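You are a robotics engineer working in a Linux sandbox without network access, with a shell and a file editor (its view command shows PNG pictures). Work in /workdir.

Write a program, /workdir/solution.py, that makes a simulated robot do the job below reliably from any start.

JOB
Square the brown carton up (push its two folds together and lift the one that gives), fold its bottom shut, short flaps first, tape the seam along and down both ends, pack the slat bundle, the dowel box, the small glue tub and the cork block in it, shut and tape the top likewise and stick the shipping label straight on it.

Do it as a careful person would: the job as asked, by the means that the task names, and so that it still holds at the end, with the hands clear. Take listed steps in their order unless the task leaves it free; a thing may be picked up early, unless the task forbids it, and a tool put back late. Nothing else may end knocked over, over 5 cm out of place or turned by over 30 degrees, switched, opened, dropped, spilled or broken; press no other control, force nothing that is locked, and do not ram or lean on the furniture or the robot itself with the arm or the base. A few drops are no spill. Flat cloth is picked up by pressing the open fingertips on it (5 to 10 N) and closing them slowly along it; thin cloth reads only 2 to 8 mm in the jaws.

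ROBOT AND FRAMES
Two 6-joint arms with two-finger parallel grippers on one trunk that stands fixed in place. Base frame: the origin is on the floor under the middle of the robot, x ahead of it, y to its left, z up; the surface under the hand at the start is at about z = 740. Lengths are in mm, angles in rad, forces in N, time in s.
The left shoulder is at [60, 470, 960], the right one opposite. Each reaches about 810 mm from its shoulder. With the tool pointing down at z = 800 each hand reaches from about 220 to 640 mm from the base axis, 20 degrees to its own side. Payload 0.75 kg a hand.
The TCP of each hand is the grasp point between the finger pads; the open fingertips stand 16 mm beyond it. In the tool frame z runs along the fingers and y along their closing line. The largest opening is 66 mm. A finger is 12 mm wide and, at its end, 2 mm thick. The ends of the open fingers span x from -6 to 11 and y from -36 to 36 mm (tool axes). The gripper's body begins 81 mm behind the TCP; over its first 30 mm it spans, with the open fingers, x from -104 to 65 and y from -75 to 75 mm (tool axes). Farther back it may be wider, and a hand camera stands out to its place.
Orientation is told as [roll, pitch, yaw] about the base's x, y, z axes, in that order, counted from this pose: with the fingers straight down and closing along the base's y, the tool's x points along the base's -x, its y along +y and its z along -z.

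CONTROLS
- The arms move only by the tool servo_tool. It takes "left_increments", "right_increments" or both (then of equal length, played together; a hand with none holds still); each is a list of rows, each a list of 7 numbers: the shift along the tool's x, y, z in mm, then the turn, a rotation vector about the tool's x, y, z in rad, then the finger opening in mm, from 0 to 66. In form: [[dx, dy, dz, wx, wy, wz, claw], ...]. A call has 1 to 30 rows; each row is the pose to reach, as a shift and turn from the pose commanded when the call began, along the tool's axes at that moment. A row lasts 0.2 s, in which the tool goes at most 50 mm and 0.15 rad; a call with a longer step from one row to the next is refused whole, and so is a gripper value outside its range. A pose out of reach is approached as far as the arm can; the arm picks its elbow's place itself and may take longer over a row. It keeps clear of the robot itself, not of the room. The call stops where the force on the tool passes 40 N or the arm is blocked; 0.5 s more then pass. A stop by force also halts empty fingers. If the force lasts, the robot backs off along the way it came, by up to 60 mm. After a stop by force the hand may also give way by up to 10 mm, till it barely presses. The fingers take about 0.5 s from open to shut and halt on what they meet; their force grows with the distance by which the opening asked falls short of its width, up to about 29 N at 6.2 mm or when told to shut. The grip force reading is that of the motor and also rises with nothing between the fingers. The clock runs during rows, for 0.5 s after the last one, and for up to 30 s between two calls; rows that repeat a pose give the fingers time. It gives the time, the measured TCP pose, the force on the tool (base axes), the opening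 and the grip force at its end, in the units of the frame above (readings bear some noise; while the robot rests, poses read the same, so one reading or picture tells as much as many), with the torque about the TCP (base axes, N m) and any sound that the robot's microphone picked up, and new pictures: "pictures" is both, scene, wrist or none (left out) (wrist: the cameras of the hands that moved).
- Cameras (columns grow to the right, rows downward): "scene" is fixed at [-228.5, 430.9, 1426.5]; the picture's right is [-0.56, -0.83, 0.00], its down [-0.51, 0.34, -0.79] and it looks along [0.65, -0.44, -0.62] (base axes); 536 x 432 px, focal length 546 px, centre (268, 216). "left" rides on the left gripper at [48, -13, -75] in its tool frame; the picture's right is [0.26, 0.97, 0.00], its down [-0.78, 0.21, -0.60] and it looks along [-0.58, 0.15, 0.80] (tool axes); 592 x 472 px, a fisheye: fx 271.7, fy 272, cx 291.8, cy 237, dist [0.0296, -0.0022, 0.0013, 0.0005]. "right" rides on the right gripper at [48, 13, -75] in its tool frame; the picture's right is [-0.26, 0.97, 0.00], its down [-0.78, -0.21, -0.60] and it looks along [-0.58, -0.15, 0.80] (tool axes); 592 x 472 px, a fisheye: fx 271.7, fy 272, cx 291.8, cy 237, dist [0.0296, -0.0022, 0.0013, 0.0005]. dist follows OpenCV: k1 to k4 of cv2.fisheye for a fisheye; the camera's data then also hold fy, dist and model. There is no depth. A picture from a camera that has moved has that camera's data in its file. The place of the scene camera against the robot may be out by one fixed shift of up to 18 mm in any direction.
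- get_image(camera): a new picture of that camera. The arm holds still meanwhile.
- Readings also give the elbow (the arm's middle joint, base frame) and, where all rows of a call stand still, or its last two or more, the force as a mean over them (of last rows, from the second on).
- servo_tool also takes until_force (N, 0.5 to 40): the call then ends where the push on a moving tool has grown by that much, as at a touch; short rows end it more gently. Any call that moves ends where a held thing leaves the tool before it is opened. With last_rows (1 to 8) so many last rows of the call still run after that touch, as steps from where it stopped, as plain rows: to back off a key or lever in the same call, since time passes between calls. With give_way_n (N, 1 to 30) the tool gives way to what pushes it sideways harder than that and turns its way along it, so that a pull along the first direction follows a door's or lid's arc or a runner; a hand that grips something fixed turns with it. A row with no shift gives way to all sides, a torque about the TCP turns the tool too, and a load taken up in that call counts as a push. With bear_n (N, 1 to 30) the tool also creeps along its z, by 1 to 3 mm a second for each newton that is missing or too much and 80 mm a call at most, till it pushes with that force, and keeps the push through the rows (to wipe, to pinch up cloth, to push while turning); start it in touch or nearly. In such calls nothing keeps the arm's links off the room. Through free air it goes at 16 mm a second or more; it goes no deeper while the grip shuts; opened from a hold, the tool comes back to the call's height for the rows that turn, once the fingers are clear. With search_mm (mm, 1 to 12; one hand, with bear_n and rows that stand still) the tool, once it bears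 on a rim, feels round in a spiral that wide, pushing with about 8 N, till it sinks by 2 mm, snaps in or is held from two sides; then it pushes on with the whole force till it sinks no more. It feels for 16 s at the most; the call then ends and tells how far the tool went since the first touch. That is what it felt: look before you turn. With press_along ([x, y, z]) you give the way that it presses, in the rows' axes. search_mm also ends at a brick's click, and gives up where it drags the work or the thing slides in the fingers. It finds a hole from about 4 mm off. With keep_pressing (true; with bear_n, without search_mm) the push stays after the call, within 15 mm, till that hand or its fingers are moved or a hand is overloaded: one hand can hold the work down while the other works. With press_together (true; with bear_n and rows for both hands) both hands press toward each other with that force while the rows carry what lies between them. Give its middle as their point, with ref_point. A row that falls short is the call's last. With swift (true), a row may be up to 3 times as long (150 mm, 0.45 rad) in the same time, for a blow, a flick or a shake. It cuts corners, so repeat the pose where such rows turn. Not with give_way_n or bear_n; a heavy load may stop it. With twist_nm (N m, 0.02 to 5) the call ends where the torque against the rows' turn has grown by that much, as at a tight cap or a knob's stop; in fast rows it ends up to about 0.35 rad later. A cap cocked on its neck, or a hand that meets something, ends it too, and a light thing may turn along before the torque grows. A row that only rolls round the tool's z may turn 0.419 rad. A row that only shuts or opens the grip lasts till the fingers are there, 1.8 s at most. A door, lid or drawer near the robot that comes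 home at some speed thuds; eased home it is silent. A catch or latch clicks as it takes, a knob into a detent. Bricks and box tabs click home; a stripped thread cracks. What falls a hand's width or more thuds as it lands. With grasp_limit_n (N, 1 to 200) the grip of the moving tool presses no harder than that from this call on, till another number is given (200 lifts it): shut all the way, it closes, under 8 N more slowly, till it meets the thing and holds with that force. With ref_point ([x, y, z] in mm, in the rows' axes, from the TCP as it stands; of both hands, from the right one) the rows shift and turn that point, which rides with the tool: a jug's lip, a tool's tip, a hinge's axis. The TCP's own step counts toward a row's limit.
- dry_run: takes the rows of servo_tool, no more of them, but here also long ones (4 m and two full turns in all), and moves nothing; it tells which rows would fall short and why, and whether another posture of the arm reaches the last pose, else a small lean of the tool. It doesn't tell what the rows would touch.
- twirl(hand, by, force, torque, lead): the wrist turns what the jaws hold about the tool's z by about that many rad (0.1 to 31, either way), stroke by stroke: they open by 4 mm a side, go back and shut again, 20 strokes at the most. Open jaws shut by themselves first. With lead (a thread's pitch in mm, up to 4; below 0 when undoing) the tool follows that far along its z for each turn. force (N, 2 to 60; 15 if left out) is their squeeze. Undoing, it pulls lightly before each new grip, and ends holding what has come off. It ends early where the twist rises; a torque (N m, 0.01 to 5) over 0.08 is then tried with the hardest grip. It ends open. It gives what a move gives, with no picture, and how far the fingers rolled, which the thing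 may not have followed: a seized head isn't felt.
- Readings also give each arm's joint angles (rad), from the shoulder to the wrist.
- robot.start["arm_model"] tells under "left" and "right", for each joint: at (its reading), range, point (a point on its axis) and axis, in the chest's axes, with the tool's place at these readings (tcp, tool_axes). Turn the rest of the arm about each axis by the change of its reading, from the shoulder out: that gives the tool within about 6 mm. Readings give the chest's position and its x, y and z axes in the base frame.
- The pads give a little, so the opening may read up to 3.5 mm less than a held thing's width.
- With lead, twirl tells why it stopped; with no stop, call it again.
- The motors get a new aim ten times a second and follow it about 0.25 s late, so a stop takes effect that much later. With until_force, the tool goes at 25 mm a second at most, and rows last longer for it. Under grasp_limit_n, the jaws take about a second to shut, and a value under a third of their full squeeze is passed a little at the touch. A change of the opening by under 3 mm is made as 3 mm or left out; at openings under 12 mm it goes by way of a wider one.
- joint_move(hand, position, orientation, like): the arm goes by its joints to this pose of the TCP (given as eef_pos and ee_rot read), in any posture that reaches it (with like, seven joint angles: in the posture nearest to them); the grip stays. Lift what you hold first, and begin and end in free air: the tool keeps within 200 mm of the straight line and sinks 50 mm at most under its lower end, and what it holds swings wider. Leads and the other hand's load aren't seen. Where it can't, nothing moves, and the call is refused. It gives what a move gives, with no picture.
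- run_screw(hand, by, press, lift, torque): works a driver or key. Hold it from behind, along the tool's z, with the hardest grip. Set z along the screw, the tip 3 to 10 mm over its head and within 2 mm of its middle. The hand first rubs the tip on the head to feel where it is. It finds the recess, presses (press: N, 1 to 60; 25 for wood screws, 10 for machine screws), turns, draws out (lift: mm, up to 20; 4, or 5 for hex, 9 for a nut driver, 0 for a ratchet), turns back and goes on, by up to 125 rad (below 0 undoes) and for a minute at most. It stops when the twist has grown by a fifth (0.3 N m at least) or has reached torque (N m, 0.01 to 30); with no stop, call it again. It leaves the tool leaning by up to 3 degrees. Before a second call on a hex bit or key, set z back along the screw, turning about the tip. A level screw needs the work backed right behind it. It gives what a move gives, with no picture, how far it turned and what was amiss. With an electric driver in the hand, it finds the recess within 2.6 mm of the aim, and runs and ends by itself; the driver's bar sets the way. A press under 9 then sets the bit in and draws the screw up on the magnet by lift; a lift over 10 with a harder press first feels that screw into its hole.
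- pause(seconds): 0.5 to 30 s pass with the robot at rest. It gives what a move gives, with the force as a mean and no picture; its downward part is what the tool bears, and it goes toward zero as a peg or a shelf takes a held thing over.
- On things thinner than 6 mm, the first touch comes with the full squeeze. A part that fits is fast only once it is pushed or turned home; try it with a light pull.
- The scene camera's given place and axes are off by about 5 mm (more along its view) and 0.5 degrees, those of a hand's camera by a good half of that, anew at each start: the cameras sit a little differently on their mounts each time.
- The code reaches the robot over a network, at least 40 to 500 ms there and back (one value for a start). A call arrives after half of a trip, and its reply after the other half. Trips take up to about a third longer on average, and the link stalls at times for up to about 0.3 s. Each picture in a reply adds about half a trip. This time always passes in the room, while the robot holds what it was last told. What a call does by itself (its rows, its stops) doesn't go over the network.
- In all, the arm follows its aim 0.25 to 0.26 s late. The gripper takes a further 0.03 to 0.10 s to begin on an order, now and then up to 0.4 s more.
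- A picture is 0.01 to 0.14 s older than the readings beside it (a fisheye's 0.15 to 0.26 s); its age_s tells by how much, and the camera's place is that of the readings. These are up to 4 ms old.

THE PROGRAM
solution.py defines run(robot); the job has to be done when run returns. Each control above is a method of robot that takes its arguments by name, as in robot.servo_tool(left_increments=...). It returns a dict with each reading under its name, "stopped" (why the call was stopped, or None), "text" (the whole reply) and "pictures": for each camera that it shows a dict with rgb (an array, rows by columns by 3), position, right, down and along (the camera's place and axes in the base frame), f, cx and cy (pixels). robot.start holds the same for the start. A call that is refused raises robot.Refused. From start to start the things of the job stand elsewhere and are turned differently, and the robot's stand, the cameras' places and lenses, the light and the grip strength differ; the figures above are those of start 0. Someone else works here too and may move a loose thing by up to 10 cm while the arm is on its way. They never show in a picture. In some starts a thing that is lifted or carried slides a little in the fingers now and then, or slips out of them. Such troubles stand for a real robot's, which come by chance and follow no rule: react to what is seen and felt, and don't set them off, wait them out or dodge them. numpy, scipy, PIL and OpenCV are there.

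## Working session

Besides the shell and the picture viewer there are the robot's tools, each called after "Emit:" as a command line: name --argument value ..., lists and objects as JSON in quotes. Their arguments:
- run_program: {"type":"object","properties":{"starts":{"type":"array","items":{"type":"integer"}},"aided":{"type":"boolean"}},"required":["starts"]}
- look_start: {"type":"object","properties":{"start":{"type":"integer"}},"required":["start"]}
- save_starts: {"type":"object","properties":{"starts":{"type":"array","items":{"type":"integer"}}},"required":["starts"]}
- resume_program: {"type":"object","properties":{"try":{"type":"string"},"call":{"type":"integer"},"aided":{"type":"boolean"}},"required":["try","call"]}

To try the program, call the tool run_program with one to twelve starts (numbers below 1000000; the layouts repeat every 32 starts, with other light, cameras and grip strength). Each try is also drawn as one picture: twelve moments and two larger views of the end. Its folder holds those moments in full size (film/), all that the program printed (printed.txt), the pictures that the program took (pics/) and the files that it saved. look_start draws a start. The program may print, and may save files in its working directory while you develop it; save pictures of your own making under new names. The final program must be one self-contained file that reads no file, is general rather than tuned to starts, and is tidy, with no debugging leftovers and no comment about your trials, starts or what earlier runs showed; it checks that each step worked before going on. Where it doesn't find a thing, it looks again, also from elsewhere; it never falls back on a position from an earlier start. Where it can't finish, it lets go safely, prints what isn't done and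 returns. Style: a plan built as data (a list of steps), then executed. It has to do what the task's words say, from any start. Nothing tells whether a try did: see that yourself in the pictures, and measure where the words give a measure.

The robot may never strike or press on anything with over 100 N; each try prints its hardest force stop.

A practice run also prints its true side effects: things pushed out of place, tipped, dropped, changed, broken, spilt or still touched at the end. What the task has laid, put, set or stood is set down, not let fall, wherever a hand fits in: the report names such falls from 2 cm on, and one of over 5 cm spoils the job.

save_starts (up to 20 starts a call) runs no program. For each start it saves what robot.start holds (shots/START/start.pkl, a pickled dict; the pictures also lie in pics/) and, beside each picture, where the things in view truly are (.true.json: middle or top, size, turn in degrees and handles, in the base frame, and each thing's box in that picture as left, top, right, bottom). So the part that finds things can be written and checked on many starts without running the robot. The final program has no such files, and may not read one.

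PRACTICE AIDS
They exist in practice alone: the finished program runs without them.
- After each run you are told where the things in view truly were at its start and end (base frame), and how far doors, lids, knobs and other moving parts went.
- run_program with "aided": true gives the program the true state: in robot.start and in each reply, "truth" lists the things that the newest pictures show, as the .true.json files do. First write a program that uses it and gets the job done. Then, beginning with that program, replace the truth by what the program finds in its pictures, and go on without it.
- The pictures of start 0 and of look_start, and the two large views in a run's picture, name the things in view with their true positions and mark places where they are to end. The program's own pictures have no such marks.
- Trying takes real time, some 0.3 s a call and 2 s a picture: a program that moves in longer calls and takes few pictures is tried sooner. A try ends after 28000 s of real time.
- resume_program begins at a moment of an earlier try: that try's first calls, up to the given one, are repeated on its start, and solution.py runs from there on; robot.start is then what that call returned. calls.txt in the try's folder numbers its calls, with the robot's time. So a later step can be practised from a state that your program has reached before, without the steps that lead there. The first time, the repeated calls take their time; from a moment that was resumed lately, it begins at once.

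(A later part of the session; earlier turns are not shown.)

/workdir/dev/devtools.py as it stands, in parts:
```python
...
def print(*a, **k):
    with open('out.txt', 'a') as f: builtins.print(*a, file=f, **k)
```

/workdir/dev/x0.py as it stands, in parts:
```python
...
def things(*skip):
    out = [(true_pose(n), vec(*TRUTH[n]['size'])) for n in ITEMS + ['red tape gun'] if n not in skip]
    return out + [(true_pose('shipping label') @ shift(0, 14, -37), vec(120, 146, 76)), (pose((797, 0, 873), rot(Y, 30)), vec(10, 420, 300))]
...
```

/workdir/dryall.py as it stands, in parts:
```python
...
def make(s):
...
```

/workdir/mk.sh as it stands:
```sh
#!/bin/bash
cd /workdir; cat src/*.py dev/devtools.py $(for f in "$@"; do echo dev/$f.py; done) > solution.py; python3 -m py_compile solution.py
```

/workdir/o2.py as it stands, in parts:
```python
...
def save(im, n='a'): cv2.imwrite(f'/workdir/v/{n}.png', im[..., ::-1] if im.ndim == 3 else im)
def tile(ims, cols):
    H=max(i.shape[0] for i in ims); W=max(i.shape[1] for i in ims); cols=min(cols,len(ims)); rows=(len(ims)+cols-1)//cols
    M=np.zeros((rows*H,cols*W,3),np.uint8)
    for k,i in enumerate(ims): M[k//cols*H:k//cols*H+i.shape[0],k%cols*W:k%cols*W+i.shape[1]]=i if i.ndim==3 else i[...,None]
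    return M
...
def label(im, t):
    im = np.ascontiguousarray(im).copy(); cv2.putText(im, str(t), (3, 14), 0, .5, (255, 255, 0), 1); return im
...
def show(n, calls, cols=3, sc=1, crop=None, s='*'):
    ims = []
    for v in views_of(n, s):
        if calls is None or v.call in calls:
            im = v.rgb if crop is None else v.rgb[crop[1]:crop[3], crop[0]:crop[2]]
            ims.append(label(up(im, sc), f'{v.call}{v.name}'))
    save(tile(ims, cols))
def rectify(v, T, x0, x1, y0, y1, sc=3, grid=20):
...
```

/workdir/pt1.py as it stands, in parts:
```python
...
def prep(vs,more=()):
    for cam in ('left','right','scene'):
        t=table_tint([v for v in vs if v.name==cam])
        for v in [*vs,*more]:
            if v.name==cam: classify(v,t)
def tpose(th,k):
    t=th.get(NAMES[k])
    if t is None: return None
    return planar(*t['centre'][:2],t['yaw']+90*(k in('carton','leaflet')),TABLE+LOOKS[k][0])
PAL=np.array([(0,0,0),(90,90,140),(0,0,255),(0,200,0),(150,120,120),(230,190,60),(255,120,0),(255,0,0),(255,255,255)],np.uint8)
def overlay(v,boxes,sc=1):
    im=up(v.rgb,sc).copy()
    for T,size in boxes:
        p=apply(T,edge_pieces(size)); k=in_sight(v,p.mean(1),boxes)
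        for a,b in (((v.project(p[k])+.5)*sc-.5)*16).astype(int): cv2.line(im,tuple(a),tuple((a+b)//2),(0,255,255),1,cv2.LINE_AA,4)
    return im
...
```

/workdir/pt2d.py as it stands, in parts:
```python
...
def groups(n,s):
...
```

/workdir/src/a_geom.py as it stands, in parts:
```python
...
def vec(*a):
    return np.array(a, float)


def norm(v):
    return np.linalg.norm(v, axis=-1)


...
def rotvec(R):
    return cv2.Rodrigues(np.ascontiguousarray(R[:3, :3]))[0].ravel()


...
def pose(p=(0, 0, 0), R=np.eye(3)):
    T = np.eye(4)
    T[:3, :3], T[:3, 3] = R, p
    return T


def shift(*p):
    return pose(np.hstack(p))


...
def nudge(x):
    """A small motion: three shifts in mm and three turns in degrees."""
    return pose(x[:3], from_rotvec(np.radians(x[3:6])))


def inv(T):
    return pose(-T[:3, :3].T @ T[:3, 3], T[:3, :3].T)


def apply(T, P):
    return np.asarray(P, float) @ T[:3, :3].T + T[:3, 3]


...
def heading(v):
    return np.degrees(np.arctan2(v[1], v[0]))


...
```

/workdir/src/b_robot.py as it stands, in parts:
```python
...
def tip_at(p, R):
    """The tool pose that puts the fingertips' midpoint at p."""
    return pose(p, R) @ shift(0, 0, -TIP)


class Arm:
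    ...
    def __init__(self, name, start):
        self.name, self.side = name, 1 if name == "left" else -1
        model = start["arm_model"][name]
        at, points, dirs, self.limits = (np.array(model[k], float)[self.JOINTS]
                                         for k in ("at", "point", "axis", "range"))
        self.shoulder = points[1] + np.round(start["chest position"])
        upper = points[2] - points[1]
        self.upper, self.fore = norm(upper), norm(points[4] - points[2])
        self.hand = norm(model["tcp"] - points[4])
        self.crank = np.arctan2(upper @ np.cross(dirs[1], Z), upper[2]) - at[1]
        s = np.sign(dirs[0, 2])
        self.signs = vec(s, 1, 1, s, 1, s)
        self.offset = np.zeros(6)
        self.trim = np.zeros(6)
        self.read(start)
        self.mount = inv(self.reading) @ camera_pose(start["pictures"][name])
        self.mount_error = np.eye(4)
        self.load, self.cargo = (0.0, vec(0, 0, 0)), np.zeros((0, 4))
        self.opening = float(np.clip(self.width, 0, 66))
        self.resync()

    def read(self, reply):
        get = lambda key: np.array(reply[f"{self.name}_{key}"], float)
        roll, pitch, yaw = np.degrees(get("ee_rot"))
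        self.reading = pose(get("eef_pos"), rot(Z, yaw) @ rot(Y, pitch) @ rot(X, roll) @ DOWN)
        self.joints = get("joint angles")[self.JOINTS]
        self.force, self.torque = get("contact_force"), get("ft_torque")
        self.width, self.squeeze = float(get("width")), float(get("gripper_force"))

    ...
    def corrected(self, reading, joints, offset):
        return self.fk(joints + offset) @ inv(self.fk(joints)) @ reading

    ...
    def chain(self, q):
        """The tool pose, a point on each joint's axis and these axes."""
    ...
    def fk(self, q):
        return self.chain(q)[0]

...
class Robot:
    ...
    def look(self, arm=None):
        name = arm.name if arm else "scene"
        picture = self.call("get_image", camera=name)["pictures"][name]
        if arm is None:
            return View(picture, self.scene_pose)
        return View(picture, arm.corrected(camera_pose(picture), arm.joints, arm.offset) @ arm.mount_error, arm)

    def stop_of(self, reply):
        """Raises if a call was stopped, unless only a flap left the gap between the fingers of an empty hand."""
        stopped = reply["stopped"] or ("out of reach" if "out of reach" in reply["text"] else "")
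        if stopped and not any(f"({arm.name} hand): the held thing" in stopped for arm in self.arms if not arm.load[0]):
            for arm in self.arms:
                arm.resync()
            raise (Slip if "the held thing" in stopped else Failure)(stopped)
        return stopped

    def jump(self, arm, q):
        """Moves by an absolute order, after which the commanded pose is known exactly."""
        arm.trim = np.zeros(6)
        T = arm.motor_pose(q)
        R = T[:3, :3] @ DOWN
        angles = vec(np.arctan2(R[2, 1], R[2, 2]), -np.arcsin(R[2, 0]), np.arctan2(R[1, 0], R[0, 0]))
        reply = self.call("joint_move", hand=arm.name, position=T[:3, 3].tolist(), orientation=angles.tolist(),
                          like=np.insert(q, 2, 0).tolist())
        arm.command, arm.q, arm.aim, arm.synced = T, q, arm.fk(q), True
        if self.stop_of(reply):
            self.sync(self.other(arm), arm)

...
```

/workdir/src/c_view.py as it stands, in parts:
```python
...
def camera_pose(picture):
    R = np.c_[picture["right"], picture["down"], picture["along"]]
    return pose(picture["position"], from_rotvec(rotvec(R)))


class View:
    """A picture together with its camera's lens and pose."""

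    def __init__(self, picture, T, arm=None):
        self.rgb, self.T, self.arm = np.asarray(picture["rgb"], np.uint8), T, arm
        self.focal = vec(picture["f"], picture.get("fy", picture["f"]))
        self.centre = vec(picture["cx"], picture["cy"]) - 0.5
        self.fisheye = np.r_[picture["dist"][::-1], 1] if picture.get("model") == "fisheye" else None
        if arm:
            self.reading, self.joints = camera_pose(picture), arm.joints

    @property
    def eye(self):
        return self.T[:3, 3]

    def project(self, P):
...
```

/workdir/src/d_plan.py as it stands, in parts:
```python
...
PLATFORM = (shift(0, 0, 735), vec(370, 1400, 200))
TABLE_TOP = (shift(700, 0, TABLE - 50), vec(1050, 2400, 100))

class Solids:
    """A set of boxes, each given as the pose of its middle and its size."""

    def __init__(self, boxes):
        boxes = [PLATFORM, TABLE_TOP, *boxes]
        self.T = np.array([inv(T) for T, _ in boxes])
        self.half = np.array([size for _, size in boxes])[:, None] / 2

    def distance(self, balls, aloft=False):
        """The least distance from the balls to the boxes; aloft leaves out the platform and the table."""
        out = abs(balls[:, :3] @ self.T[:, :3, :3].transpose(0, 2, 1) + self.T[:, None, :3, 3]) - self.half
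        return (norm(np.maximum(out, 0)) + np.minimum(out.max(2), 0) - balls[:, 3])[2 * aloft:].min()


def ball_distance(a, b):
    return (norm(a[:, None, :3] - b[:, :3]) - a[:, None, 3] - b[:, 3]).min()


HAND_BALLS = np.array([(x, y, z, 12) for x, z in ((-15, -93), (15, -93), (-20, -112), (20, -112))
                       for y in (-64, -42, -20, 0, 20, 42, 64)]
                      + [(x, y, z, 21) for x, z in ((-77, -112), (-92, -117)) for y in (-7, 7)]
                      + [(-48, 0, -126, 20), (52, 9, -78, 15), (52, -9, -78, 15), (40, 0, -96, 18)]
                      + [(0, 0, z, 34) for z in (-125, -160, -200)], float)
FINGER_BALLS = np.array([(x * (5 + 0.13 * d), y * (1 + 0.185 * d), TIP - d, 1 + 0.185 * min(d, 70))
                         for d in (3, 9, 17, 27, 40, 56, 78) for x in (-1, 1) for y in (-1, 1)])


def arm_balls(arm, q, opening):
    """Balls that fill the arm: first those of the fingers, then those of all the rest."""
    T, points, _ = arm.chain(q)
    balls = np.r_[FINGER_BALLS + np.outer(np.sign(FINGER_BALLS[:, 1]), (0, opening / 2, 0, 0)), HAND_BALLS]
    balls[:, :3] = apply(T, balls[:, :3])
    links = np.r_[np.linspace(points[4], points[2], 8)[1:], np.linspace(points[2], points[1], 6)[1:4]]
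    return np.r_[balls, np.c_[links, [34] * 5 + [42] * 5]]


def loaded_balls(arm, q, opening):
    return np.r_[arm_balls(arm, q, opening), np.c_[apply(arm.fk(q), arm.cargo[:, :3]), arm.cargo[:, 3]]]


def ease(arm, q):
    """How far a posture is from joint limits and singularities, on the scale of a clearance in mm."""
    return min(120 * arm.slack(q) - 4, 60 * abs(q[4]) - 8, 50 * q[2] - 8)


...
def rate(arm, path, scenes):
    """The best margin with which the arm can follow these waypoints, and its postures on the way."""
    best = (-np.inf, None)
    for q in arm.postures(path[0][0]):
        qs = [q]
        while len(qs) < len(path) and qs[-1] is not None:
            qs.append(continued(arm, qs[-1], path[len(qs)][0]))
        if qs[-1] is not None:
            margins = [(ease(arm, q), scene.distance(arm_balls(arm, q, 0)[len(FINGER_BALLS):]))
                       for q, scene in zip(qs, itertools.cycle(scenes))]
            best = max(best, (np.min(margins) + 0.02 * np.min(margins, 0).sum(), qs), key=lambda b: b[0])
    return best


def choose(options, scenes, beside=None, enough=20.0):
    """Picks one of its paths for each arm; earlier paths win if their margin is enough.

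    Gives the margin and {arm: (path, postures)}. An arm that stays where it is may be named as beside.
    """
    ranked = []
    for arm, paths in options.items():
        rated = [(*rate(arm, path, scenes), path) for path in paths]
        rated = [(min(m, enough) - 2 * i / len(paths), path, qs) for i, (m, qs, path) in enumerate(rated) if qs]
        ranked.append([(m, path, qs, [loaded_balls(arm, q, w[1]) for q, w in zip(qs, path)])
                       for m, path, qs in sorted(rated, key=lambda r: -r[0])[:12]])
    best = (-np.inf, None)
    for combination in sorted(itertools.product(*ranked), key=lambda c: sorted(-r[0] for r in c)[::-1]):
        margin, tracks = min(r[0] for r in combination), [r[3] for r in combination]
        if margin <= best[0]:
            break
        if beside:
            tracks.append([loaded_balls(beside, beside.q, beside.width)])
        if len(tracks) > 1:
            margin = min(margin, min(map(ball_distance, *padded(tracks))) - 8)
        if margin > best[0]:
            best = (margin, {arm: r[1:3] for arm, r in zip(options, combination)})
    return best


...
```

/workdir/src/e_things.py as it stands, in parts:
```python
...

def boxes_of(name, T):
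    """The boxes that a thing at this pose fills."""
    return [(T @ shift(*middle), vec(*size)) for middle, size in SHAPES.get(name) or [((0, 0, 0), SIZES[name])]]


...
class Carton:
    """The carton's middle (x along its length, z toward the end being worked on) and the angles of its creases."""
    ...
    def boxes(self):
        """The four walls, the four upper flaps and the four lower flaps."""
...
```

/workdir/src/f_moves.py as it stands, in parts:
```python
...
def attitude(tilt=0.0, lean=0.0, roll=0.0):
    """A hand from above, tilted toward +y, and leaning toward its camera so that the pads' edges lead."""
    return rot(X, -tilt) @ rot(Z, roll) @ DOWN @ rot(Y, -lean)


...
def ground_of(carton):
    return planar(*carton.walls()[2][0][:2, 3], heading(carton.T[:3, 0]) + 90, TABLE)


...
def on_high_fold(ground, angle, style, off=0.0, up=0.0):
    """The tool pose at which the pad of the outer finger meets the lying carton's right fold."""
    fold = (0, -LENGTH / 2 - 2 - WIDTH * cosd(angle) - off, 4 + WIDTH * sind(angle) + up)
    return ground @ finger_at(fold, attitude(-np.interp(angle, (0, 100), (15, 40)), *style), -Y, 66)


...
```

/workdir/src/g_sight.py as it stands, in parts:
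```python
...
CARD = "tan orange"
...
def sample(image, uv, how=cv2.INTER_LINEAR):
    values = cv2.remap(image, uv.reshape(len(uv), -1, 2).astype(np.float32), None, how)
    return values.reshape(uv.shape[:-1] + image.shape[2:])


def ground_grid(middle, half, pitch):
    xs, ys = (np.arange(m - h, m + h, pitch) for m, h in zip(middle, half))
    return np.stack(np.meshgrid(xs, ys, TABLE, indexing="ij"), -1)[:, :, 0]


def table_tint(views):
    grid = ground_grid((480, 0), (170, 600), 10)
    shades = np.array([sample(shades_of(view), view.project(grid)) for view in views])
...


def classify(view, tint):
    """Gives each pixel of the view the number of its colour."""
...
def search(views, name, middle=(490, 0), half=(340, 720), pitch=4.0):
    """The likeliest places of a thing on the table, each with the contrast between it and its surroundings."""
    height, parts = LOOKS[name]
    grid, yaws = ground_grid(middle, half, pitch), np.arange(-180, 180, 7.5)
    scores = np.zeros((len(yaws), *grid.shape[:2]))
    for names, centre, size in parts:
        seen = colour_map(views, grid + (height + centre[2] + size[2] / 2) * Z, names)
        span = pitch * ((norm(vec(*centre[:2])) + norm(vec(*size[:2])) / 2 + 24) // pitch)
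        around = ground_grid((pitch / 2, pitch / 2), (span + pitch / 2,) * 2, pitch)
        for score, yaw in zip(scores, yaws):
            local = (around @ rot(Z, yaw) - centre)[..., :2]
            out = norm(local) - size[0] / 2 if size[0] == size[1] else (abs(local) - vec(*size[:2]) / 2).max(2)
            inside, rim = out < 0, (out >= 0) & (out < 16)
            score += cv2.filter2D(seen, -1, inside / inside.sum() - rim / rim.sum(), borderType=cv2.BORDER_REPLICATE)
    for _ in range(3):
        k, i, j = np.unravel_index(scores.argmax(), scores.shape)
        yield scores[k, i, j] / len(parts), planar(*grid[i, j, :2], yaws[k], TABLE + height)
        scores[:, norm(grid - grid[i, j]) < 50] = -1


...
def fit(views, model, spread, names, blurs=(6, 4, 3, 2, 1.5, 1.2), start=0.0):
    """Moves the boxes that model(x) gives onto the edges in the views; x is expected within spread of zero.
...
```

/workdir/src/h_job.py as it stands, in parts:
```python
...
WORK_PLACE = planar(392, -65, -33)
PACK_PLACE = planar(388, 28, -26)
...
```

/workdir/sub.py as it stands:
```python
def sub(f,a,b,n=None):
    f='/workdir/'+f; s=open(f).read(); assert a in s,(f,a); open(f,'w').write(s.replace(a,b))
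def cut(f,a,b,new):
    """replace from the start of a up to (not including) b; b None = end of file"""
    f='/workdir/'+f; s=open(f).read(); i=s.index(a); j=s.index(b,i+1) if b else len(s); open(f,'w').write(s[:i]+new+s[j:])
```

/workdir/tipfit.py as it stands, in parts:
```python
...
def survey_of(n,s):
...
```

```bash
cd /workdir && grep -c fit_carton src/g_sight.py; cat > /tmp/add.py <<'E'


def fit_carton(views, carton, spread, start=0.0, blurs=(9, 7, 5, 4, 3, 2, 1.5, 1.5)):
    """The carton near this one that matches the views best, and the share of its edges that they show.

    The spread is that of its place (3), its attitude (3), its corner and its upper flaps (4).
    """
    def varied(x):
        T = shift(carton.T[:3, 3]) @ nudge(x) @ pose(R=carton.T[:3, :3])
        return Carton(T, carton.corner + x[6], carton.flaps + np.r_[x[7:], np.zeros(4)])

    x, found, missed = fit(views, lambda x: varied(x).boxes(), spread, CARD, blurs, start)
    return varied(x), found / (found + missed + 5)
E
grep -q fit_carton src/g_sight.py || cat /tmp/add.py >> src/g_sight.py
cat > pt2.py <<'E'
from pt1 import *
G=pickle.load(open('/tmp/groups.pkl','rb'))
def group(i):
    vs=[]
    for d in G[i][0]:
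        v=object.__new__(View); v.__dict__.update(d); vs.append(classify(v,v.tint))
    return vs,Carton(**G[i][1])
def diff(c,t): return np.r_[(c.T-t.T)[:3,3],np.degrees(rotvec(c.T@inv(t.T)))[2],c.corner-t.corner,(c.flaps-t.flaps)[:4]]
def showg(i,c=None,sc=.8):
    vs,t=group(i); return [label(overlay(v,(c or t).boxes(),sc),f'{i}') for v in vs]
SP=vec(12,12,2,.3,.3,6,5,12,12,12,12)
if __name__=='__main__':
    rng=np.random.default_rng(0)
    for i in eval(sys.argv[1]):
        vs,t=group(i); t0=time.time(); c,sh=fit_carton(vs,t,SP); o=f'{i} {sh:.2f} {diff(c,t).round(1)} {time.time()-t0:.1f}s |'
        for k in range(4):
            x=rng.normal(size=11)*SP*.7; x[3:5]=0
            e=Carton(shift(t.T[:3,3])@nudge(x)@pose(R=t.T[:3,:3]),t.corner+x[6],t.flaps+np.r_[x[7:],0,0,0,0]); c2,s2=fit_carton(vs,e,SP); d=diff(c2,c); j=abs(d).argmax(); o+=f' {s2:.2f}:{j}={d[j]:.0f}'
        print(o)
E
./py pt2.py 1,4,5,6,7,8,10,13,15,16,19,24,27,29,42,44,45,46,48,58,67,68,70,71,72,73,75,81,82,84,85,86,88,91 | sed 's/  */ /g'
```

```text
0
1 0.40 [-1.7 -0.3 1.7 0.7 -0.6 0.2 7.6 2.3 -0. ] 0.1s | 0.42:7=-2 0.41:7=3 0.41:7=-1 0.42:7=2
4 0.55 [ 0.2 -2.2 -2.5 0.1 1.7 -1.9 -8.1 -0.8 5.5] 0.2s | 0.55:6=-3 0.55:6=1 0.51:6=58 0.55:6=1
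5 0.57 [-0.3 -0.2 3.1 0.4 -0.2 2.3 -0.5 -2.2 1.9] 0.2s | 0.57:6=1 0.57:6=0 0.57:6=1 0.57:6=-1
6 0.55 [-0.5 -1.6 2.1 0.8 0.3 0.3 0.7 -1.9 4.6] 0.2s | 0.56:7=0 0.56:8=-1 0.53:8=14 0.55:7=0
7 0.58 [ 0.1 -0.7 2.8 0.7 0.6 0.1 0.6 0.2 1.1] 0.2s | 0.47:4=-3 0.58:5=-0 0.57:8=-0 0.55:8=20
8 0.56 [-0.5 0.4 3. 0.6 0.2 2.9 -0.4 -0.6 -0.1] 0.2s | 0.50:5=5 0.56:5=-2 0.55:8=2 0.56:7=-0
10 0.45 [ 0.6 0.1 1.2 0.8 -0. 2. 4.5 -4.3 0.1] 0.2s | 0.45:6=-1 0.44:7=-31 0.45:7=1 0.45:6=-1
13 0.59 [ 0. 1.5 -0.2 0.3 -0. -1.3 1.4 2. -0.7] 0.2s | 0.57:7=-1 0.58:7=1 0.58:7=-3 0.57:7=-2
15 0.62 [-0.9 -1.2 3.1 1.4 -0.5 0.7 2. 0.9 -0.7] 0.2s | 0.61:8=12 0.61:8=14 0.63:1=-0 0.63:1=-0
16 0.67 [-0.3 -0.2 1.9 1.1 -0.5 -0.2 2.2 1.2 0.5] 0.2s | 0.67:6=-0 0.65:8=8 0.66:8=11 0.59:8=2
19 0.42 [ 0.4 -0.1 0. -0. 0.2 -1.9 19.5 7.2 2.8] 0.2s | 0.42:6=-1 0.42:6=3 0.43:6=-6 0.42:6=3
24 0.67 [ 0.1 -0.6 0. -1. 0.5 -0.7 1.2 -1.8 -0. ] 0.2s | 0.66:6=-1 0.59:6=8 0.64:6=12 0.66:6=-2
27 0.69 [-0.8 1.4 1.1 -0.7 -0.1 1.3 2.8 1.6 3.3] 0.1s | 0.60:7=5 0.69:7=3 0.69:7=1 0.67:7=6
29 0.66 [ 0.5 -0.5 -0.5 -0.8 0.9 0.2 -3.4 -0.9 5.6] 0.2s | 0.66:8=8 0.65:8=-7 0.61:7=27 0.65:8=-5
42 0.75 [-0.2 -1. -0.3 -1. 0.6 -0.4 1.7 4.6 0.6] 0.1s | 0.35:5=23 0.75:7=1 0.72:6=-5 0.72:6=-5
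44 0.67 [ 0.2 -0.4 -0.5 -0.8 1.1 -0.4 -4.2 -0.8 13. ] 0.2s | 0.67:8=-5 0.68:8=-10 0.68:8=-11 0.69:8=-10
45 0.66 [-0.1 -0. -0.4 -1. 0.6 -1. -9.7 5.8 20. ] 0.1s | 0.65:7=-7 0.64:7=7 0.69:8=-26 0.70:8=-26
46 0.72 [ 0. -0.9 -0.3 -0.9 0.5 -0.5 -0.1 4.6 -0. ] 0.1s | 0.73:7=4 0.71:6=-2 0.70:8=-2 0.71:7=0
48 0.71 [-0.4 0.4 -0.7 -0.7 0.4 -0.4 -0.4 -1. 3.1] 0.1s | 0.61:8=-5 0.64:7=14 0.70:8=-6 0.71:8=1
58 0.66 [ 0.1 0.6 0.1 -0.8 0.7 14.8 5.2 6.8 11.8] 0.1s | 0.68:5=-9 0.67:5=6 0.67:8=-7 0.67:8=-11
67 0.64 [ 0.6 0.4 0.4 -0.8 0.8 1.8 -1.7 -2.7 1.2] 0.1s | 0.65:6=0 0.64:8=5 0.64:7=-1 0.65:8=0
68 0.67 [ 1.1 0.3 0.6 -0.7 0.7 3.3 0.4 -0.9 0.7] 0.1s | 0.68:7=13 0.66:7=2 0.67:7=1 0.67:5=-0
70 0.72 [ 0.6 1.6 1.4 -0.9 1.1 1.9 -0.2 -1.7 -0.9] 0.1s | 0.72:8=0 0.71:7=13 0.72:7=-1 0.72:1=0
71 0.67 [ 0.5 1.7 1.5 -1.1 1.4 0.3 0.6 -1.8 -1.3] 0.1s | 0.67:5=1 0.67:5=1 0.67:2=0 0.44:5=-18
72 0.63 [-0.5 1.1 0.3 -0.8 0.3 -0.4 -2.8 -0.6 -0.1] 0.2s | 0.61:6=23 0.61:6=12 0.63:1=-0 0.34:7=16
73 0.66 [-0.9 0.9 1.3 -0.6 -0.2 1.2 2.9 10.1 6.2] 0.1s | 0.60:7=13 0.66:8=1 0.62:7=13 0.67:7=-2
75 0.65 [ 0.1 -0.1 0.5 -0.8 0.9 0.1 0.8 -0.1 1.8] 0.2s | 0.66:2=-0 0.65:2=-0 0.66:6=-1 0.65:6=-1
81 0.64 [-0.4 0.2 -0.1 -0.3 -0.9 2. -0.3 5.7 0.5] 0.1s | 0.63:8=4 0.60:6=28 0.63:8=-19 0.64:7=-3
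82 0.69 [-0.6 1. 1.1 -1.1 0.4 1.1 1.8 -0.5 1.9] 0.2s | 0.46:7=-15 0.69:8=-0 0.69:8=-0 0.69:6=0
84 0.65 [ 0.2 0.1 0.2 -0.9 0.5 0.1 -0.3 0.1 -0. ] 0.1s | 0.63:6=-2 0.60:8=18 0.58:7=33 0.62:8=8
85 0.68 [ 0.1 0.1 -0.5 -0.7 0.1 -0.1 -9.8 -0.4 16.7] 0.1s | 0.66:6=-1 0.60:5=7 0.59:7=10 0.63:8=-24
86 0.75 [ 0.3 -1.1 -0.6 -0.9 0.3 -0.3 1.7 2.5 0.2] 0.1s | 0.73:6=16 0.75:6=9 0.43:7=18 0.76:6=16
88 0.64 [-0.5 0.1 -0.6 -0.7 0. 0.3 -0.1 -0.2 5.3] 0.1s | 0.56:6=-10 0.66:6=-2 0.56:8=14 0.57:6=-16
91 0.65 [ 0.1 2.9 1.3 -0.7 0.6 3.6 0.2 5.2 0.4] 0.1s | 0.63:8=14 0.69:0=-4 0.66:8=4 0.65:7=4
```

```bash
cd /workdir && cat > /tmp/e.py <<'E'
from sub import *
cut('src/g_sight.py','def fit_carton',None,'''def fit_carton(views, carton, spread):
    """The carton like this one that matches the views best, with its score and the share of its edges that they show.

    The spread is that of its place (3), its attitude (3), its corner and its upper flaps (4).
    """
    def varied(x):
        T = shift(carton.T[:3, 3]) @ nudge(x) @ pose(R=carton.T[:3, :3])
        return Carton(T, carton.corner + x[6], carton.flaps + np.r_[x[7:], np.zeros(4)])

    def best_from(starts, blurs, *rivals):
        fits = [fit(views, lambda x: varied(x).boxes(), spread, CARD, blurs, start) for start in starts]
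        return max([*rivals, *fits], key=score)

    def score(result):
        x, found, missed = result
        return found - missed - 2 * np.log1p((x / spread) ** 2).sum()

    coarse, fine, each = (9, 7, 5, 4, 3, 2, 1.5, 1.5), (5, 3, 2, 1.5), np.eye(len(spread))
    best = best_from([0], coarse)
    for i in np.flatnonzero(spread[:7] > 5):
        if best[1] < 1.3 * best[2]:
            best = best_from([(best[0] + k * spread * each[i]) * (np.arange(11) < 7) for k in (-1.2, 1.2)], coarse, best)
    for i in 7 + np.flatnonzero(spread[7:] > 5):
        changes = np.linspace(0, 90, 6) - carton.flaps[i - 7] - best[0][i]
        best = best_from([best[0] + change * each[i] for change in changes if abs(change) > 6], fine, best)
    x, found, missed = best = best_from([best[0]], fine[1:])
    return varied(x), score(best), found / (found + missed + 5)
''')
sub('pt2.py','c,sh=fit_carton','c,_,sh=fit_carton'); sub('pt2.py','c2,s2=','c2,_,s2='); sub('pt2.py','range(4)','range(3)'); sub('pt2.py','d=diff(c2,c)','d=diff(c2,t)'); sub('pt2.py','*SP*.7','*SP')
E
./py /tmp/e.py; export OMP_NUM_THREADS=1; (./py pt2.py 6,7,8,15,16,24,27,29,42,44,45,46,48,58,30,33 > /tmp/a.txt & ./py pt2.py 67,68,70,71,72,73,75,76,78,81,82,84,85,86,88,91 >/tmp/b.txt; wait; cat /tmp/a.txt /tmp/b.txt)| sed 's/  */ /g'
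```

```text
6 0.56 [-0.4 -1.5 2.2 0.7 0.5 0.1 0.8 -1.6 4.4] 3.2s | 0.55:8=4 0.55:8=5 0.55:8=4
7 0.57 [ 0.1 -0.7 2.8 0.7 0.7 0.1 0.7 0.2 1.1] 2.1s | 0.57:2=3 0.57:2=3 0.57:2=3
8 0.56 [-0.5 0.3 3. 0.6 0.2 2.6 -0.4 -0.7 -0.1] 3.5s | 0.56:2=3 0.56:2=3 0.56:2=3
15 0.63 [-0.9 -1. 3.1 1.3 -0.4 0.8 2. 0.5 -0.6] 2.0s | 0.63:2=3 0.62:2=3 0.62:2=3
16 0.67 [-0.3 -0.2 1.8 1.1 -0.5 -0. 2. 1. 0.4] 2.1s | 0.67:6=2 0.67:6=2 0.67:6=2
24 0.67 [ 0.2 -0.9 -0.2 -1. 0.4 -1.6 -0.6 -1.5 -0.6] 1.9s | 0.66:8=13 0.68:5=-2 0.67:7=-2
27 0.69 [-0.8 1.4 1.1 -0.7 -0.1 1.4 2.9 1. 1.9] 2.1s | 0.69:6=3 0.67:7=13 0.70:6=3
29 0.69 [ 0.4 -0.7 -0.6 -0.9 0.9 0.7 -2.7 -0.7 -53.1] 1.6s | 0.69:8=-51 0.69:8=-52 0.66:7=72
42 0.73 [ 0.1 -1.4 -0.4 -0.9 0.6 -0.3 1.9 3.8 -10.3] 1.6s | 0.70:8=-11 0.74:7=3 0.70:8=-11
44 0.67 [ 0.3 -0.7 -0.5 -1. 1. 0.1 -2.6 -0.6 -33.7] 1.9s | 0.68:8=-53 0.67:6=-6 0.68:6=-4
45 0.71 [ -0. -0.4 -0.5 -1.1 0.7 -0.9 -8.7 -1.2 -15.9] 1.7s | 0.72:8=-16 0.72:8=-15 0.72:7=24
46 0.73 [-0. -0.8 -0.2 -0.9 0.5 -0.5 1.3 4.4 -0.3] 1.5s | 0.73:7=5 0.73:7=5 0.72:8=-13
48 0.69 [-0.4 0.4 -0.6 -0.7 0.4 -0.2 -0.6 -0.3 0.6] 1.6s | 0.59:6=-35 0.69:8=16 0.61:6=-14
58 0.68 [ 0.3 0.3 -0.2 -0.7 0.5 -10.1 3.5 6.5 -1. ] 1.7s | 0.68:5=-10 0.68:7=-11 0.67:7=-12
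30 0.60 [ 0.3 -0.8 -0.9 -1.2 0.2 3.6 -0.9 -1.6 -0.7] 1.3s | 0.67:6=-30 0.68:6=21 0.62:8=10
33 0.73 [ 0.1 -1.3 0.4 -0.9 0.5 -1.3 1.6 -0.4 -0.6] 1.7s | 0.73:6=1 0.73:6=2 0.73:6=2
67 0.65 [ 0.9 0.4 0.3 -0.8 0.9 1.9 -1.6 -2.7 1.1] 1.6s | 0.64:7=-3 0.65:7=-3 0.64:8=3
68 0.68 [ 0.8 0.2 0.8 -0.8 0.5 3.3 0. 43.1 0.8] 1.5s | 0.67:7=45 0.67:7=45 0.68:7=44
70 0.71 [ 0.6 1.4 1.3 -0.9 1.1 1.9 -0.3 -1.6 -0.7] 1.5s | 0.72:7=-3 0.71:1=2 0.72:5=2
71 0.68 [ 0.8 2.5 2.2 -0.9 1.4 1.1 0.9 -1.7 -1.4] 1.7s | 0.67:5=-10 0.68:1=3 0.68:7=-2
72 0.66 [-0. 0.9 0.3 -0.3 -0.2 -0.1 -2.7 89.3 -0.5] 1.9s | 0.65:7=90 0.63:6=-3 0.63:6=-2
73 0.69 [-0.7 1. 1.3 -0.8 -0.2 1.5 2.9 8.3 1.9] 2.0s | 0.69:7=8 0.69:7=9 0.70:6=3
75 0.67 [ 0.3 -0.3 0.3 -1. 0.8 0.1 0.6 -0.2 -34.2] 1.6s | 0.66:8=-34 0.67:8=-34 0.67:8=-34
76 0.75 [ 0.6 -0.4 -0.4 -0.9 0.3 -1. 1.5 -0.7 7.6] 1.7s | 0.75:8=-9 0.64:6=14 0.75:8=-9
78 0.72 [ 0.7 2.7 -1.3 0.1 -0.5 4.2 0.7 -0.9 -16.5] 1.1s | 0.57:5=13 0.63:7=-25 0.66:5=6
81 0.64 [-0.4 0.5 0. -0.4 -0.8 1.8 -0.4 5.7 -8.4] 1.9s | 0.66:8=-33 0.65:8=-31 0.65:8=-30
82 0.69 [-0.6 1. 1.1 -1.1 0.4 1.1 1.8 -0.6 1.5] 1.8s | 0.69:6=2 0.69:8=2 0.69:6=2
84 0.65 [ 0.3 -0.1 0.1 -1. 0.5 0.1 -0.1 -0.1 -0.7] 1.7s | 0.65:3=-1 0.65:3=-1 0.65:3=-1
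85 0.68 [ -0.1 0.1 -0.5 -0.7 -0. -0.2 -9.2 -1.7 -14. ] 1.6s | 0.69:8=-14 0.69:8=-14 0.66:6=-11
86 0.74 [ 0.3 -1.1 -0.6 -0.9 0.4 -0.2 2.4 2.6 0.3] 1.4s | 0.75:6=19 0.75:7=3 0.74:6=11
88 0.64 [-0.5 0.1 -0.6 -0.7 0. 0.4 -0.1 -0.3 4.5] 1.5s | 0.61:6=-40 0.66:6=20 0.66:8=15
91 0.68 [-3.4 6.6 1.5 0.7 2.2 2.9 -3.7 3.7 -0.3] 1.0s | 0.67:0=-13 0.63:8=24 0.54:0=24
```

```bash
cd /workdir && rm -f v/a.png && cat > /tmp/t.py <<'E'
from pt2 import *
ims=[]
for i in (29,68,72):
    vs,t=group(i); c,_,_=fit_carton(vs,t,SP); ims+=showg(i,c,.8)
save(tile(ims,3))
E
./py /tmp/t.py
```

```text
(no output)
```

View /workdir/v/a.png

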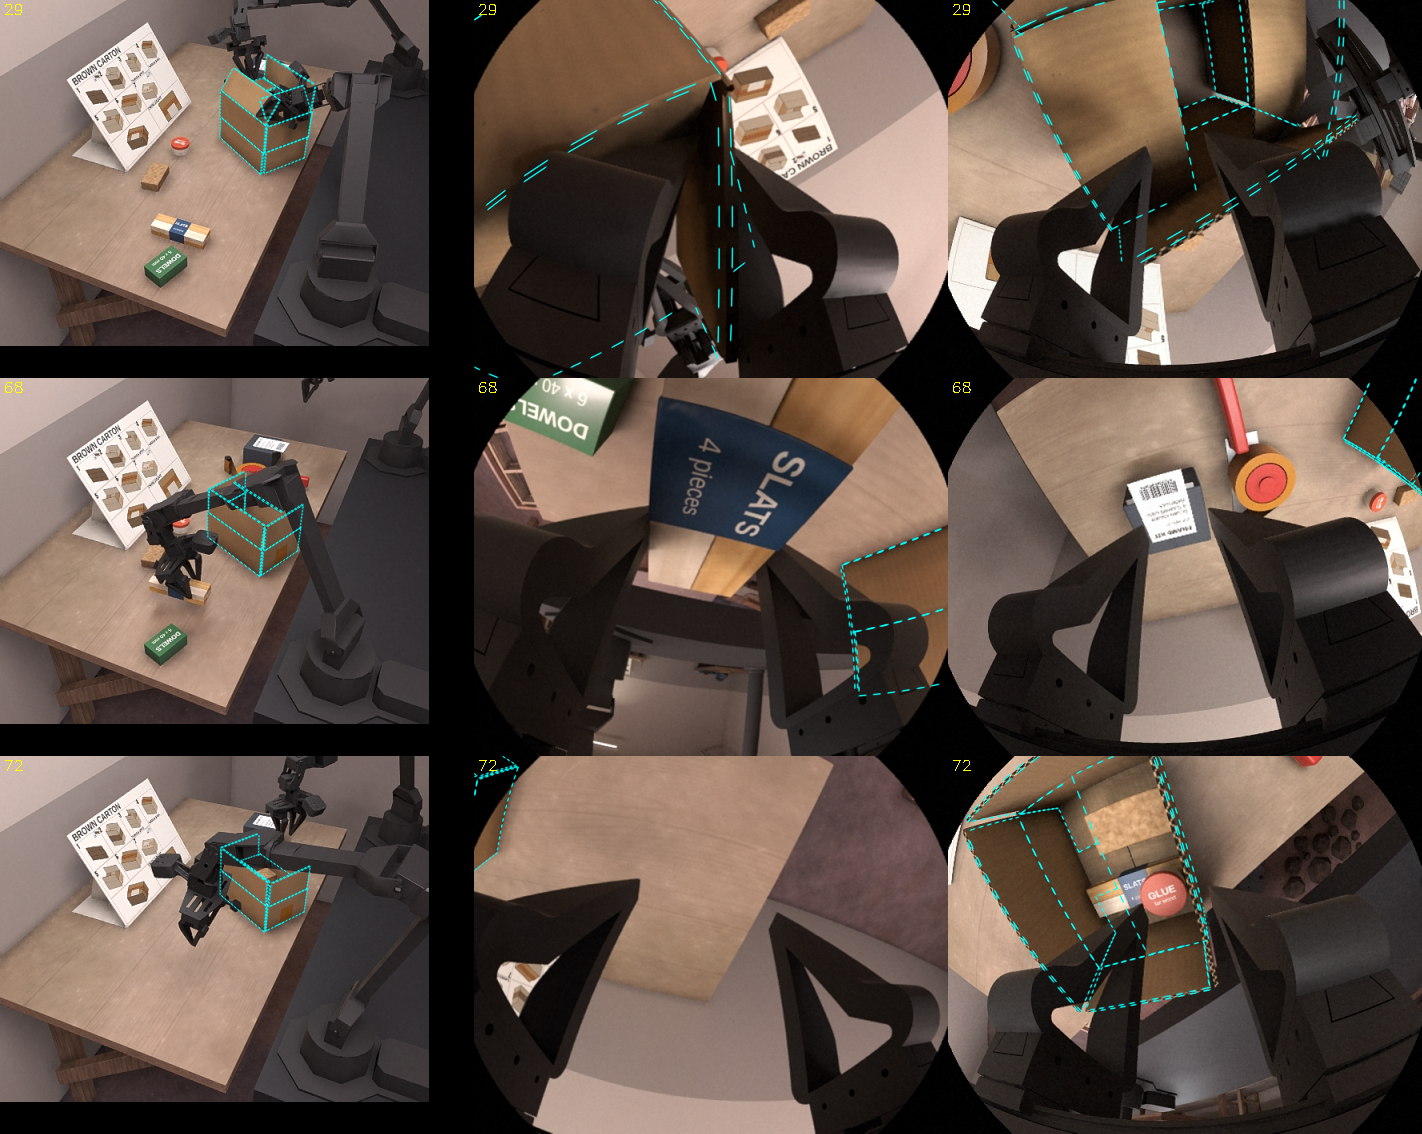

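```bash
cd /workdir && ./mk.sh stubs y1 && cat > /tmp/t.py <<'E'
import sys; sys.argv=['','[]']
exec(open('/workdir/dryall.py').read())
def foot(P): 
    g=np.array([(x,y,z) for x in np.linspace(-114,114,24) for y in np.linspace(-79,79,16) for z in (760,)]); return np.c_[apply(P,g),np.zeros(len(g))]
for s in range(32):
    j=make(s); g=ground_of(j.carton); o=[]
    def hb(T,w):
        b=np.r_[FINGER_BALLS + np.outer(np.sign(FINGER_BALLS[:, 1]), (0, w / 2, 0, 0)), HAND_BALLS]; b[:,:3]=apply(T,b[:,:3]); return b
    L=hb(g@tip_at((0,120,1),attitude(30)),0); R=hb(on_high_fold(g,2,(0,0),8),66)
    for tag,b,lim in (('W',foot(WORK_PLACE),45),('P',foot(PACK_PLACE),45),('L',L,12),('R',R,20)):
        for n,T in j.things.items():
            d=Solids(boxes_of(n,T)).distance(b,True)
            if d<lim: o.append(f'{tag}:{n}={d:.0f}')
    G=j.things['gun']; print(s,g[:2,3].round(),round(heading(g[:,0])),'gun',G[:2,3].round(),round(heading(G[:,0])),'' if 'seen' in TRUTH['red tape gun'] or 'size' in TRUTH['red tape gun'] else '?',*o)
E
python3 /tmp/t.py | sed 's/  */ /g; s/\.//g'
```

```text
0 [425 36] 18 gun [ 489 -384] 2 P:dowel=44
1 [426 119] 32 gun [ 483 -220] 15 W:gun=-6 R:gun=-11
2 [406 87] -14 gun [ 518 -216] 19 W:gun=12 L:slat=3
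3 [429 79] -26 gun [ 460 -236] -1 W:gun=-9
4 [415 85] -4 gun [ 520 -290] 8 ? L:slat=0
5 [445 229] 14 gun [ 609 -205] 4 W:gun=31 L:slat=-9
6 [432 154] -6 gun [ 520 -199] 8 ? W:gun=10 L:slat=5
7 [483 120] 0 gun [ 520 -230] 8 ? W:gun=27 R:gun=-11
8 [500 33] -23 gun [ 512 -311] 1 
9 [516 -42] -2 gun [ 509 -403] -3 P:slat=18 R:gun=-10
10 [330 69] -5 gun [ 448 -275] 16 W:gun=16
11 [483 20] 0 gun [ 520 -330] 8 ? P:slat=1 R:gun=-11
12 [487 72] -2 gun [ 520 -330] 8 ?
13 [416 146] -8 gun [ 469 -200] 6 W:gun=-18 P:gun=45 L:slat=-6
14 [451 171] -3 gun [ 520 -230] 8 ? W:gun=27
15 [433 70] 0 gun [ 462 -296] 10 W:gun=41 R:gun=-2
16 [353 132] -7 gun [ 447 -190] 6 W:gun=-18 P:gun=33 L:dowel=-7
17 [403 94] 21 gun [ 531 -242] -1 R:gun=-10
18 [468 192] -16 gun [ 542 -161] 0 W:gun=-3 L:slat=2
19 [320 -39] -7 gun [ 496 -407] -1 P:slat=33
20 [359 26] -15 gun [ 440 -288] -3 W:gun=32 R:gun=17
21 [463 -1] 8 gun [ 571 -378] 11 P:slat=35 L:slat=-5 R:gun=19
22 [442 108] -5 gun [ 462 -246] 10 W:gun=-8 L:tub=-4 R:gun=-8
23 [344 117] 7 gun [ 520 -262] 8 ? W:gun=44 L:tub=-6
24 [433 20] 0 gun [ 462 -346] 10 R:gun=-2
25 [406 19] 7 gun [ 513 -344] -1 
26 [369 60] 19 gun [ 520 -304] 8 ? P:cork=3 R:gun=16
27 [410 181] 6 gun [ 499 -175] 4 W:gun=-10 P:gun=28 R:gun=10
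28 [443 88] -22 gun [ 520 -259] 8 ? W:gun=43
29 [434 44] 5 gun [ 520 -317] 8 ? L:dowel=5 R:gun=10
30 [436 158] 24 gun [ 566 -231] 11 
31 [410 53] 20 gun [ 492 -283] 6 W:gun=36 R:gun=-11
```

```bash
cd /workdir && cp -r src /tmp/src_082 && cat > /tmp/e.py <<'E'
from sub import *
# ---- robot: level
sub('src/b_robot.py','''        self.offset = np.zeros(6)
        self.trim = np.zeros(6)
''','''        self.offset, self.rise = np.zeros(6), 0 * Z
''')
sub('src/b_robot.py','pose(get("eef_pos"), rot','pose(get("eef_pos") + self.rise, rot')
sub('src/b_robot.py','position=T[:3, 3].tolist(), orientation=angles.tolist(),\n                          like=','position=(T[:3, 3] - arm.rise).tolist(),\n                          orientation=angles.tolist(), like=')
cut('src/b_robot.py','        if arm is None:\n            return View','    def stop_of','''        if arm is None:
            return View(picture, self.scene_pose)
        reading = shift(arm.rise) @ camera_pose(picture)
        return View(picture, arm.corrected(reading, arm.joints, arm.offset) @ arm.mount_error, arm, reading)

    def level(self, rise):
        """From now on adds this shift to all places of the arms and the cameras."""
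        self.scene_pose = shift(rise) @ self.scene_pose
        for arm in self.arms:
            arm.rise, arm.shoulder = arm.rise + rise, arm.shoulder + rise
            arm.reading, arm.command, arm.aim = shift(rise) @ (arm.reading, arm.command, arm.aim)

''')
sub('src/c_view.py','def __init__(self, picture, T, arm=None):','def __init__(self, picture, T, arm=None, reading=None):')
sub('src/c_view.py','''        if arm:
            self.reading, self.joints = camera_pose(picture), arm.joints
''','''        self.reading, self.joints = reading, arm and arm.joints
''')
# ---- planning
cut('src/d_plan.py','class Solids','def ball_distance','''class Solids:
    """A set of boxes, each given as the pose of its middle and its size."""

    def __init__(self, boxes):
        self.T = np.reshape([inv(T) for T, _ in boxes], (-1, 4, 4))
        self.half = np.reshape([size for _, size in boxes], (-1, 1, 3)) / 2

    def local(self, points):
        return points @ self.T[:, :3, :3].transpose(0, 2, 1) + self.T[:, None, :3, 3]

    def distance(self, balls):
        """The least distance from the balls to the boxes."""
        out = abs(self.local(balls[:, :3])) - self.half
        return (norm(np.maximum(out, 0)) + np.minimum(out.max(2), 0) - balls[:, 3]).min(initial=np.inf)

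    def hide(self, points, eye):
        """Which points lie behind a box, as seen from the eye."""
        start = self.local(points)
        way = self.local(eye[None]) - start + 1e-9
        enter, leave = ((side * np.sign(way) * (self.half - 0.1) - start) / way for side in (-1, 1))
        return (np.maximum(enter.max(2), 0) < np.minimum(leave.min(2), 1)).any(0)


class Scene(Solids):
    """All that an arm keeps clear of. At work its fingers may touch the table and the carton, but no other thing."""

    def __init__(self, work, others):
        super().__init__([PLATFORM, TABLE_TOP, *work, *others])
        self.others = Solids(others)

    def clearance(self, balls):
        return min(self.others.distance(balls[:len(FINGER_BALLS)]), self.distance(balls[len(FINGER_BALLS):]))


def placed(T, balls):
    return np.c_[apply(T, balls[:, :3]), balls[:, 3]]


''')
cut('src/d_plan.py','def arm_balls','def ease','''def hand_balls(T, opening):
    """Balls that fill the hand, those of the fingers first."""
    return placed(T, np.r_[FINGER_BALLS + np.outer(np.sign(FINGER_BALLS[:, 1]), (0, opening / 2, 0, 0)), HAND_BALLS])


def arm_balls(arm, q, opening):
    T, points, _ = arm.chain(q)
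    links = np.r_[np.linspace(points[4], points[2], 8)[1:], np.linspace(points[2], points[1], 6)[1:4]]
    return np.r_[hand_balls(T, opening), np.c_[links, [34] * 5 + [42] * 5]]


def loaded_balls(arm, q, opening):
    return np.r_[arm_balls(arm, q, opening), placed(arm.fk(q), arm.cargo)]


''')
sub('src/d_plan.py','''            margins = [(ease(arm, q), scene.distance(arm_balls(arm, q, 0)[len(FINGER_BALLS):]))
                       for q, scene in zip(qs, itertools.cycle(scenes))]''','''            margins = [(ease(arm, q), scene.clearance(arm_balls(arm, q, waypoint[1])))
                       for q, waypoint, scene in zip(qs, path, itertools.cycle(scenes))]''')
sub('src/d_plan.py','{arm: (path, postures)}','{arm: (number of the path, postures)}')
sub('src/d_plan.py','''len(paths), path, qs) for i, (m, qs, path) in enumerate(rated) if qs]
        ranked.append([(m, path, qs, [loaded_balls(arm, q, w[1]) for q, w in zip(qs, path)])
                       for m, path, qs in''','''len(paths), i, qs) for i, (m, qs) in enumerate(rated) if qs]
        ranked.append([(m, i, qs, [loaded_balls(arm, q, w[1]) for q, w in zip(qs, paths[i])])
                       for m, i, qs in''')
sub('src/d_plan.py','[(*rate(arm, path, scenes), path) for path in paths]','[rate(arm, path, scenes) for path in paths]')
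# ---- things
cut('src/e_things.py','SIZES =','def boxes_of','''LABEL_BALLS = np.array([(0, 20, -20, 50.0)])
SIZES = dict(slat=vec(140, 46, 30), dowel=vec(85, 52, 34), tub=vec(55, 55, 34), cork=vec(90, 50, 28))
SHAPES = dict(gun=[((35, 8, 0), (112, 76, 58)), ((35, 8, 0), (76, 112, 58)), ((112, -34, 0), (88, 62, 58)),
                   ((-86, -17, -7), (135, 22, 42)), ((-30, -17, -7), (28, 56, 42))],
              label=[((0, 14, -37), (120, 146, 76))], leaflet=[((40, 0, 40), (90, 420, 90)), ((125, 0, 130), (150, 420, 270))])
WEIGHTS = dict(slat=0.1, dowel=0.08, tub=0.08, cork=0.04, gun=0.42, label=0.002)
SQUEEZES = dict(slat=25, dowel=10, tub=10, cork=10, gun=200)


''')
E
./py /tmp/e.py && cat > /tmp/t.py <<'E'
from pt1 import *
r,vs=survey_of(82,2); prep(vs); th=vs[-1].truth
print(th['leaflet'], th['red tape gun'],th['shipping label'],[k for k in th if 'carton' not in k])
for i in (16,18,22,24):
    v=vs[i]; P=apply(tpose(th,'dowel'),ground_grid((0,0),(38,22),3)*(1,1,0)+17*Z); t=table_tint([w for w in vs if w.name==v.name])
    s=sample(v.shades,v.project(P)).reshape(-1,3)-np.r_[t,0]; print(i,np.percentile(s,(20,50,80),axis=0).round().tolist())
G=tpose(th,'gun')@shift(4,5.7,5)
save(tile([rectify(vs[17],G@shift(0,0,-27),-170,170,-90,90,2),rectify(vs[23],tpose(th,'label')@shift(6,4,5),-100,100,-80,110,2),PAL[vs[22].colours],vs[11].rgb],2))
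E
rm -f v/a.png; ./py /tmp/t.py
```

```text
{'name': 'leaflet', 'centre': [816.0, 123.0, 873.0], 'size': [420.0, 193.0, 265.0], 'yaw': -89.0, 'tilt': 0, 'foot_top_z': [740.0, 1005.0], 'seen': 22} {'name': 'red tape gun', 'centre': [518.0, -211.0, 769.0], 'size': [307.0, 125.0, 58.0], 'yaw': 19.0, 'tilt': 0, 'foot_top_z': [740.0, 798.0], 'handles': [[435.0, -257.0, 769.0]], 'seen': 41} {'name': 'shipping label', 'centre': [396.0, -437.0, 815.0], 'size': [76.0, 114.0, 0.0], 'yaw': -116.0, 'tilt': 0, 'foot_top_z': [814.0, 816.0], 'seen': 41} ['slat bundle', 'dowel box', 'small glue tub', 'cork block', 'shipping label', 'red tape gun', 'label feeder', 'leaflet']
16 [[-49.0, -9.0, 185.0], [-36.0, 5.0, 478.0], [-19.0, 14.0, 493.0]]
18 [[-60.0, 5.0, 480.0], [-50.0, 17.0, 486.0], [-36.0, 22.0, 513.0]]
22 [[-38.0, -11.0, 480.0], [-25.0, -5.0, 507.0], [-19.0, 6.0, 529.0]]
24 [[-34.0, -7.0, 506.0], [-26.0, -5.0, 529.0], [-24.0, 0.0, 537.0]]
```

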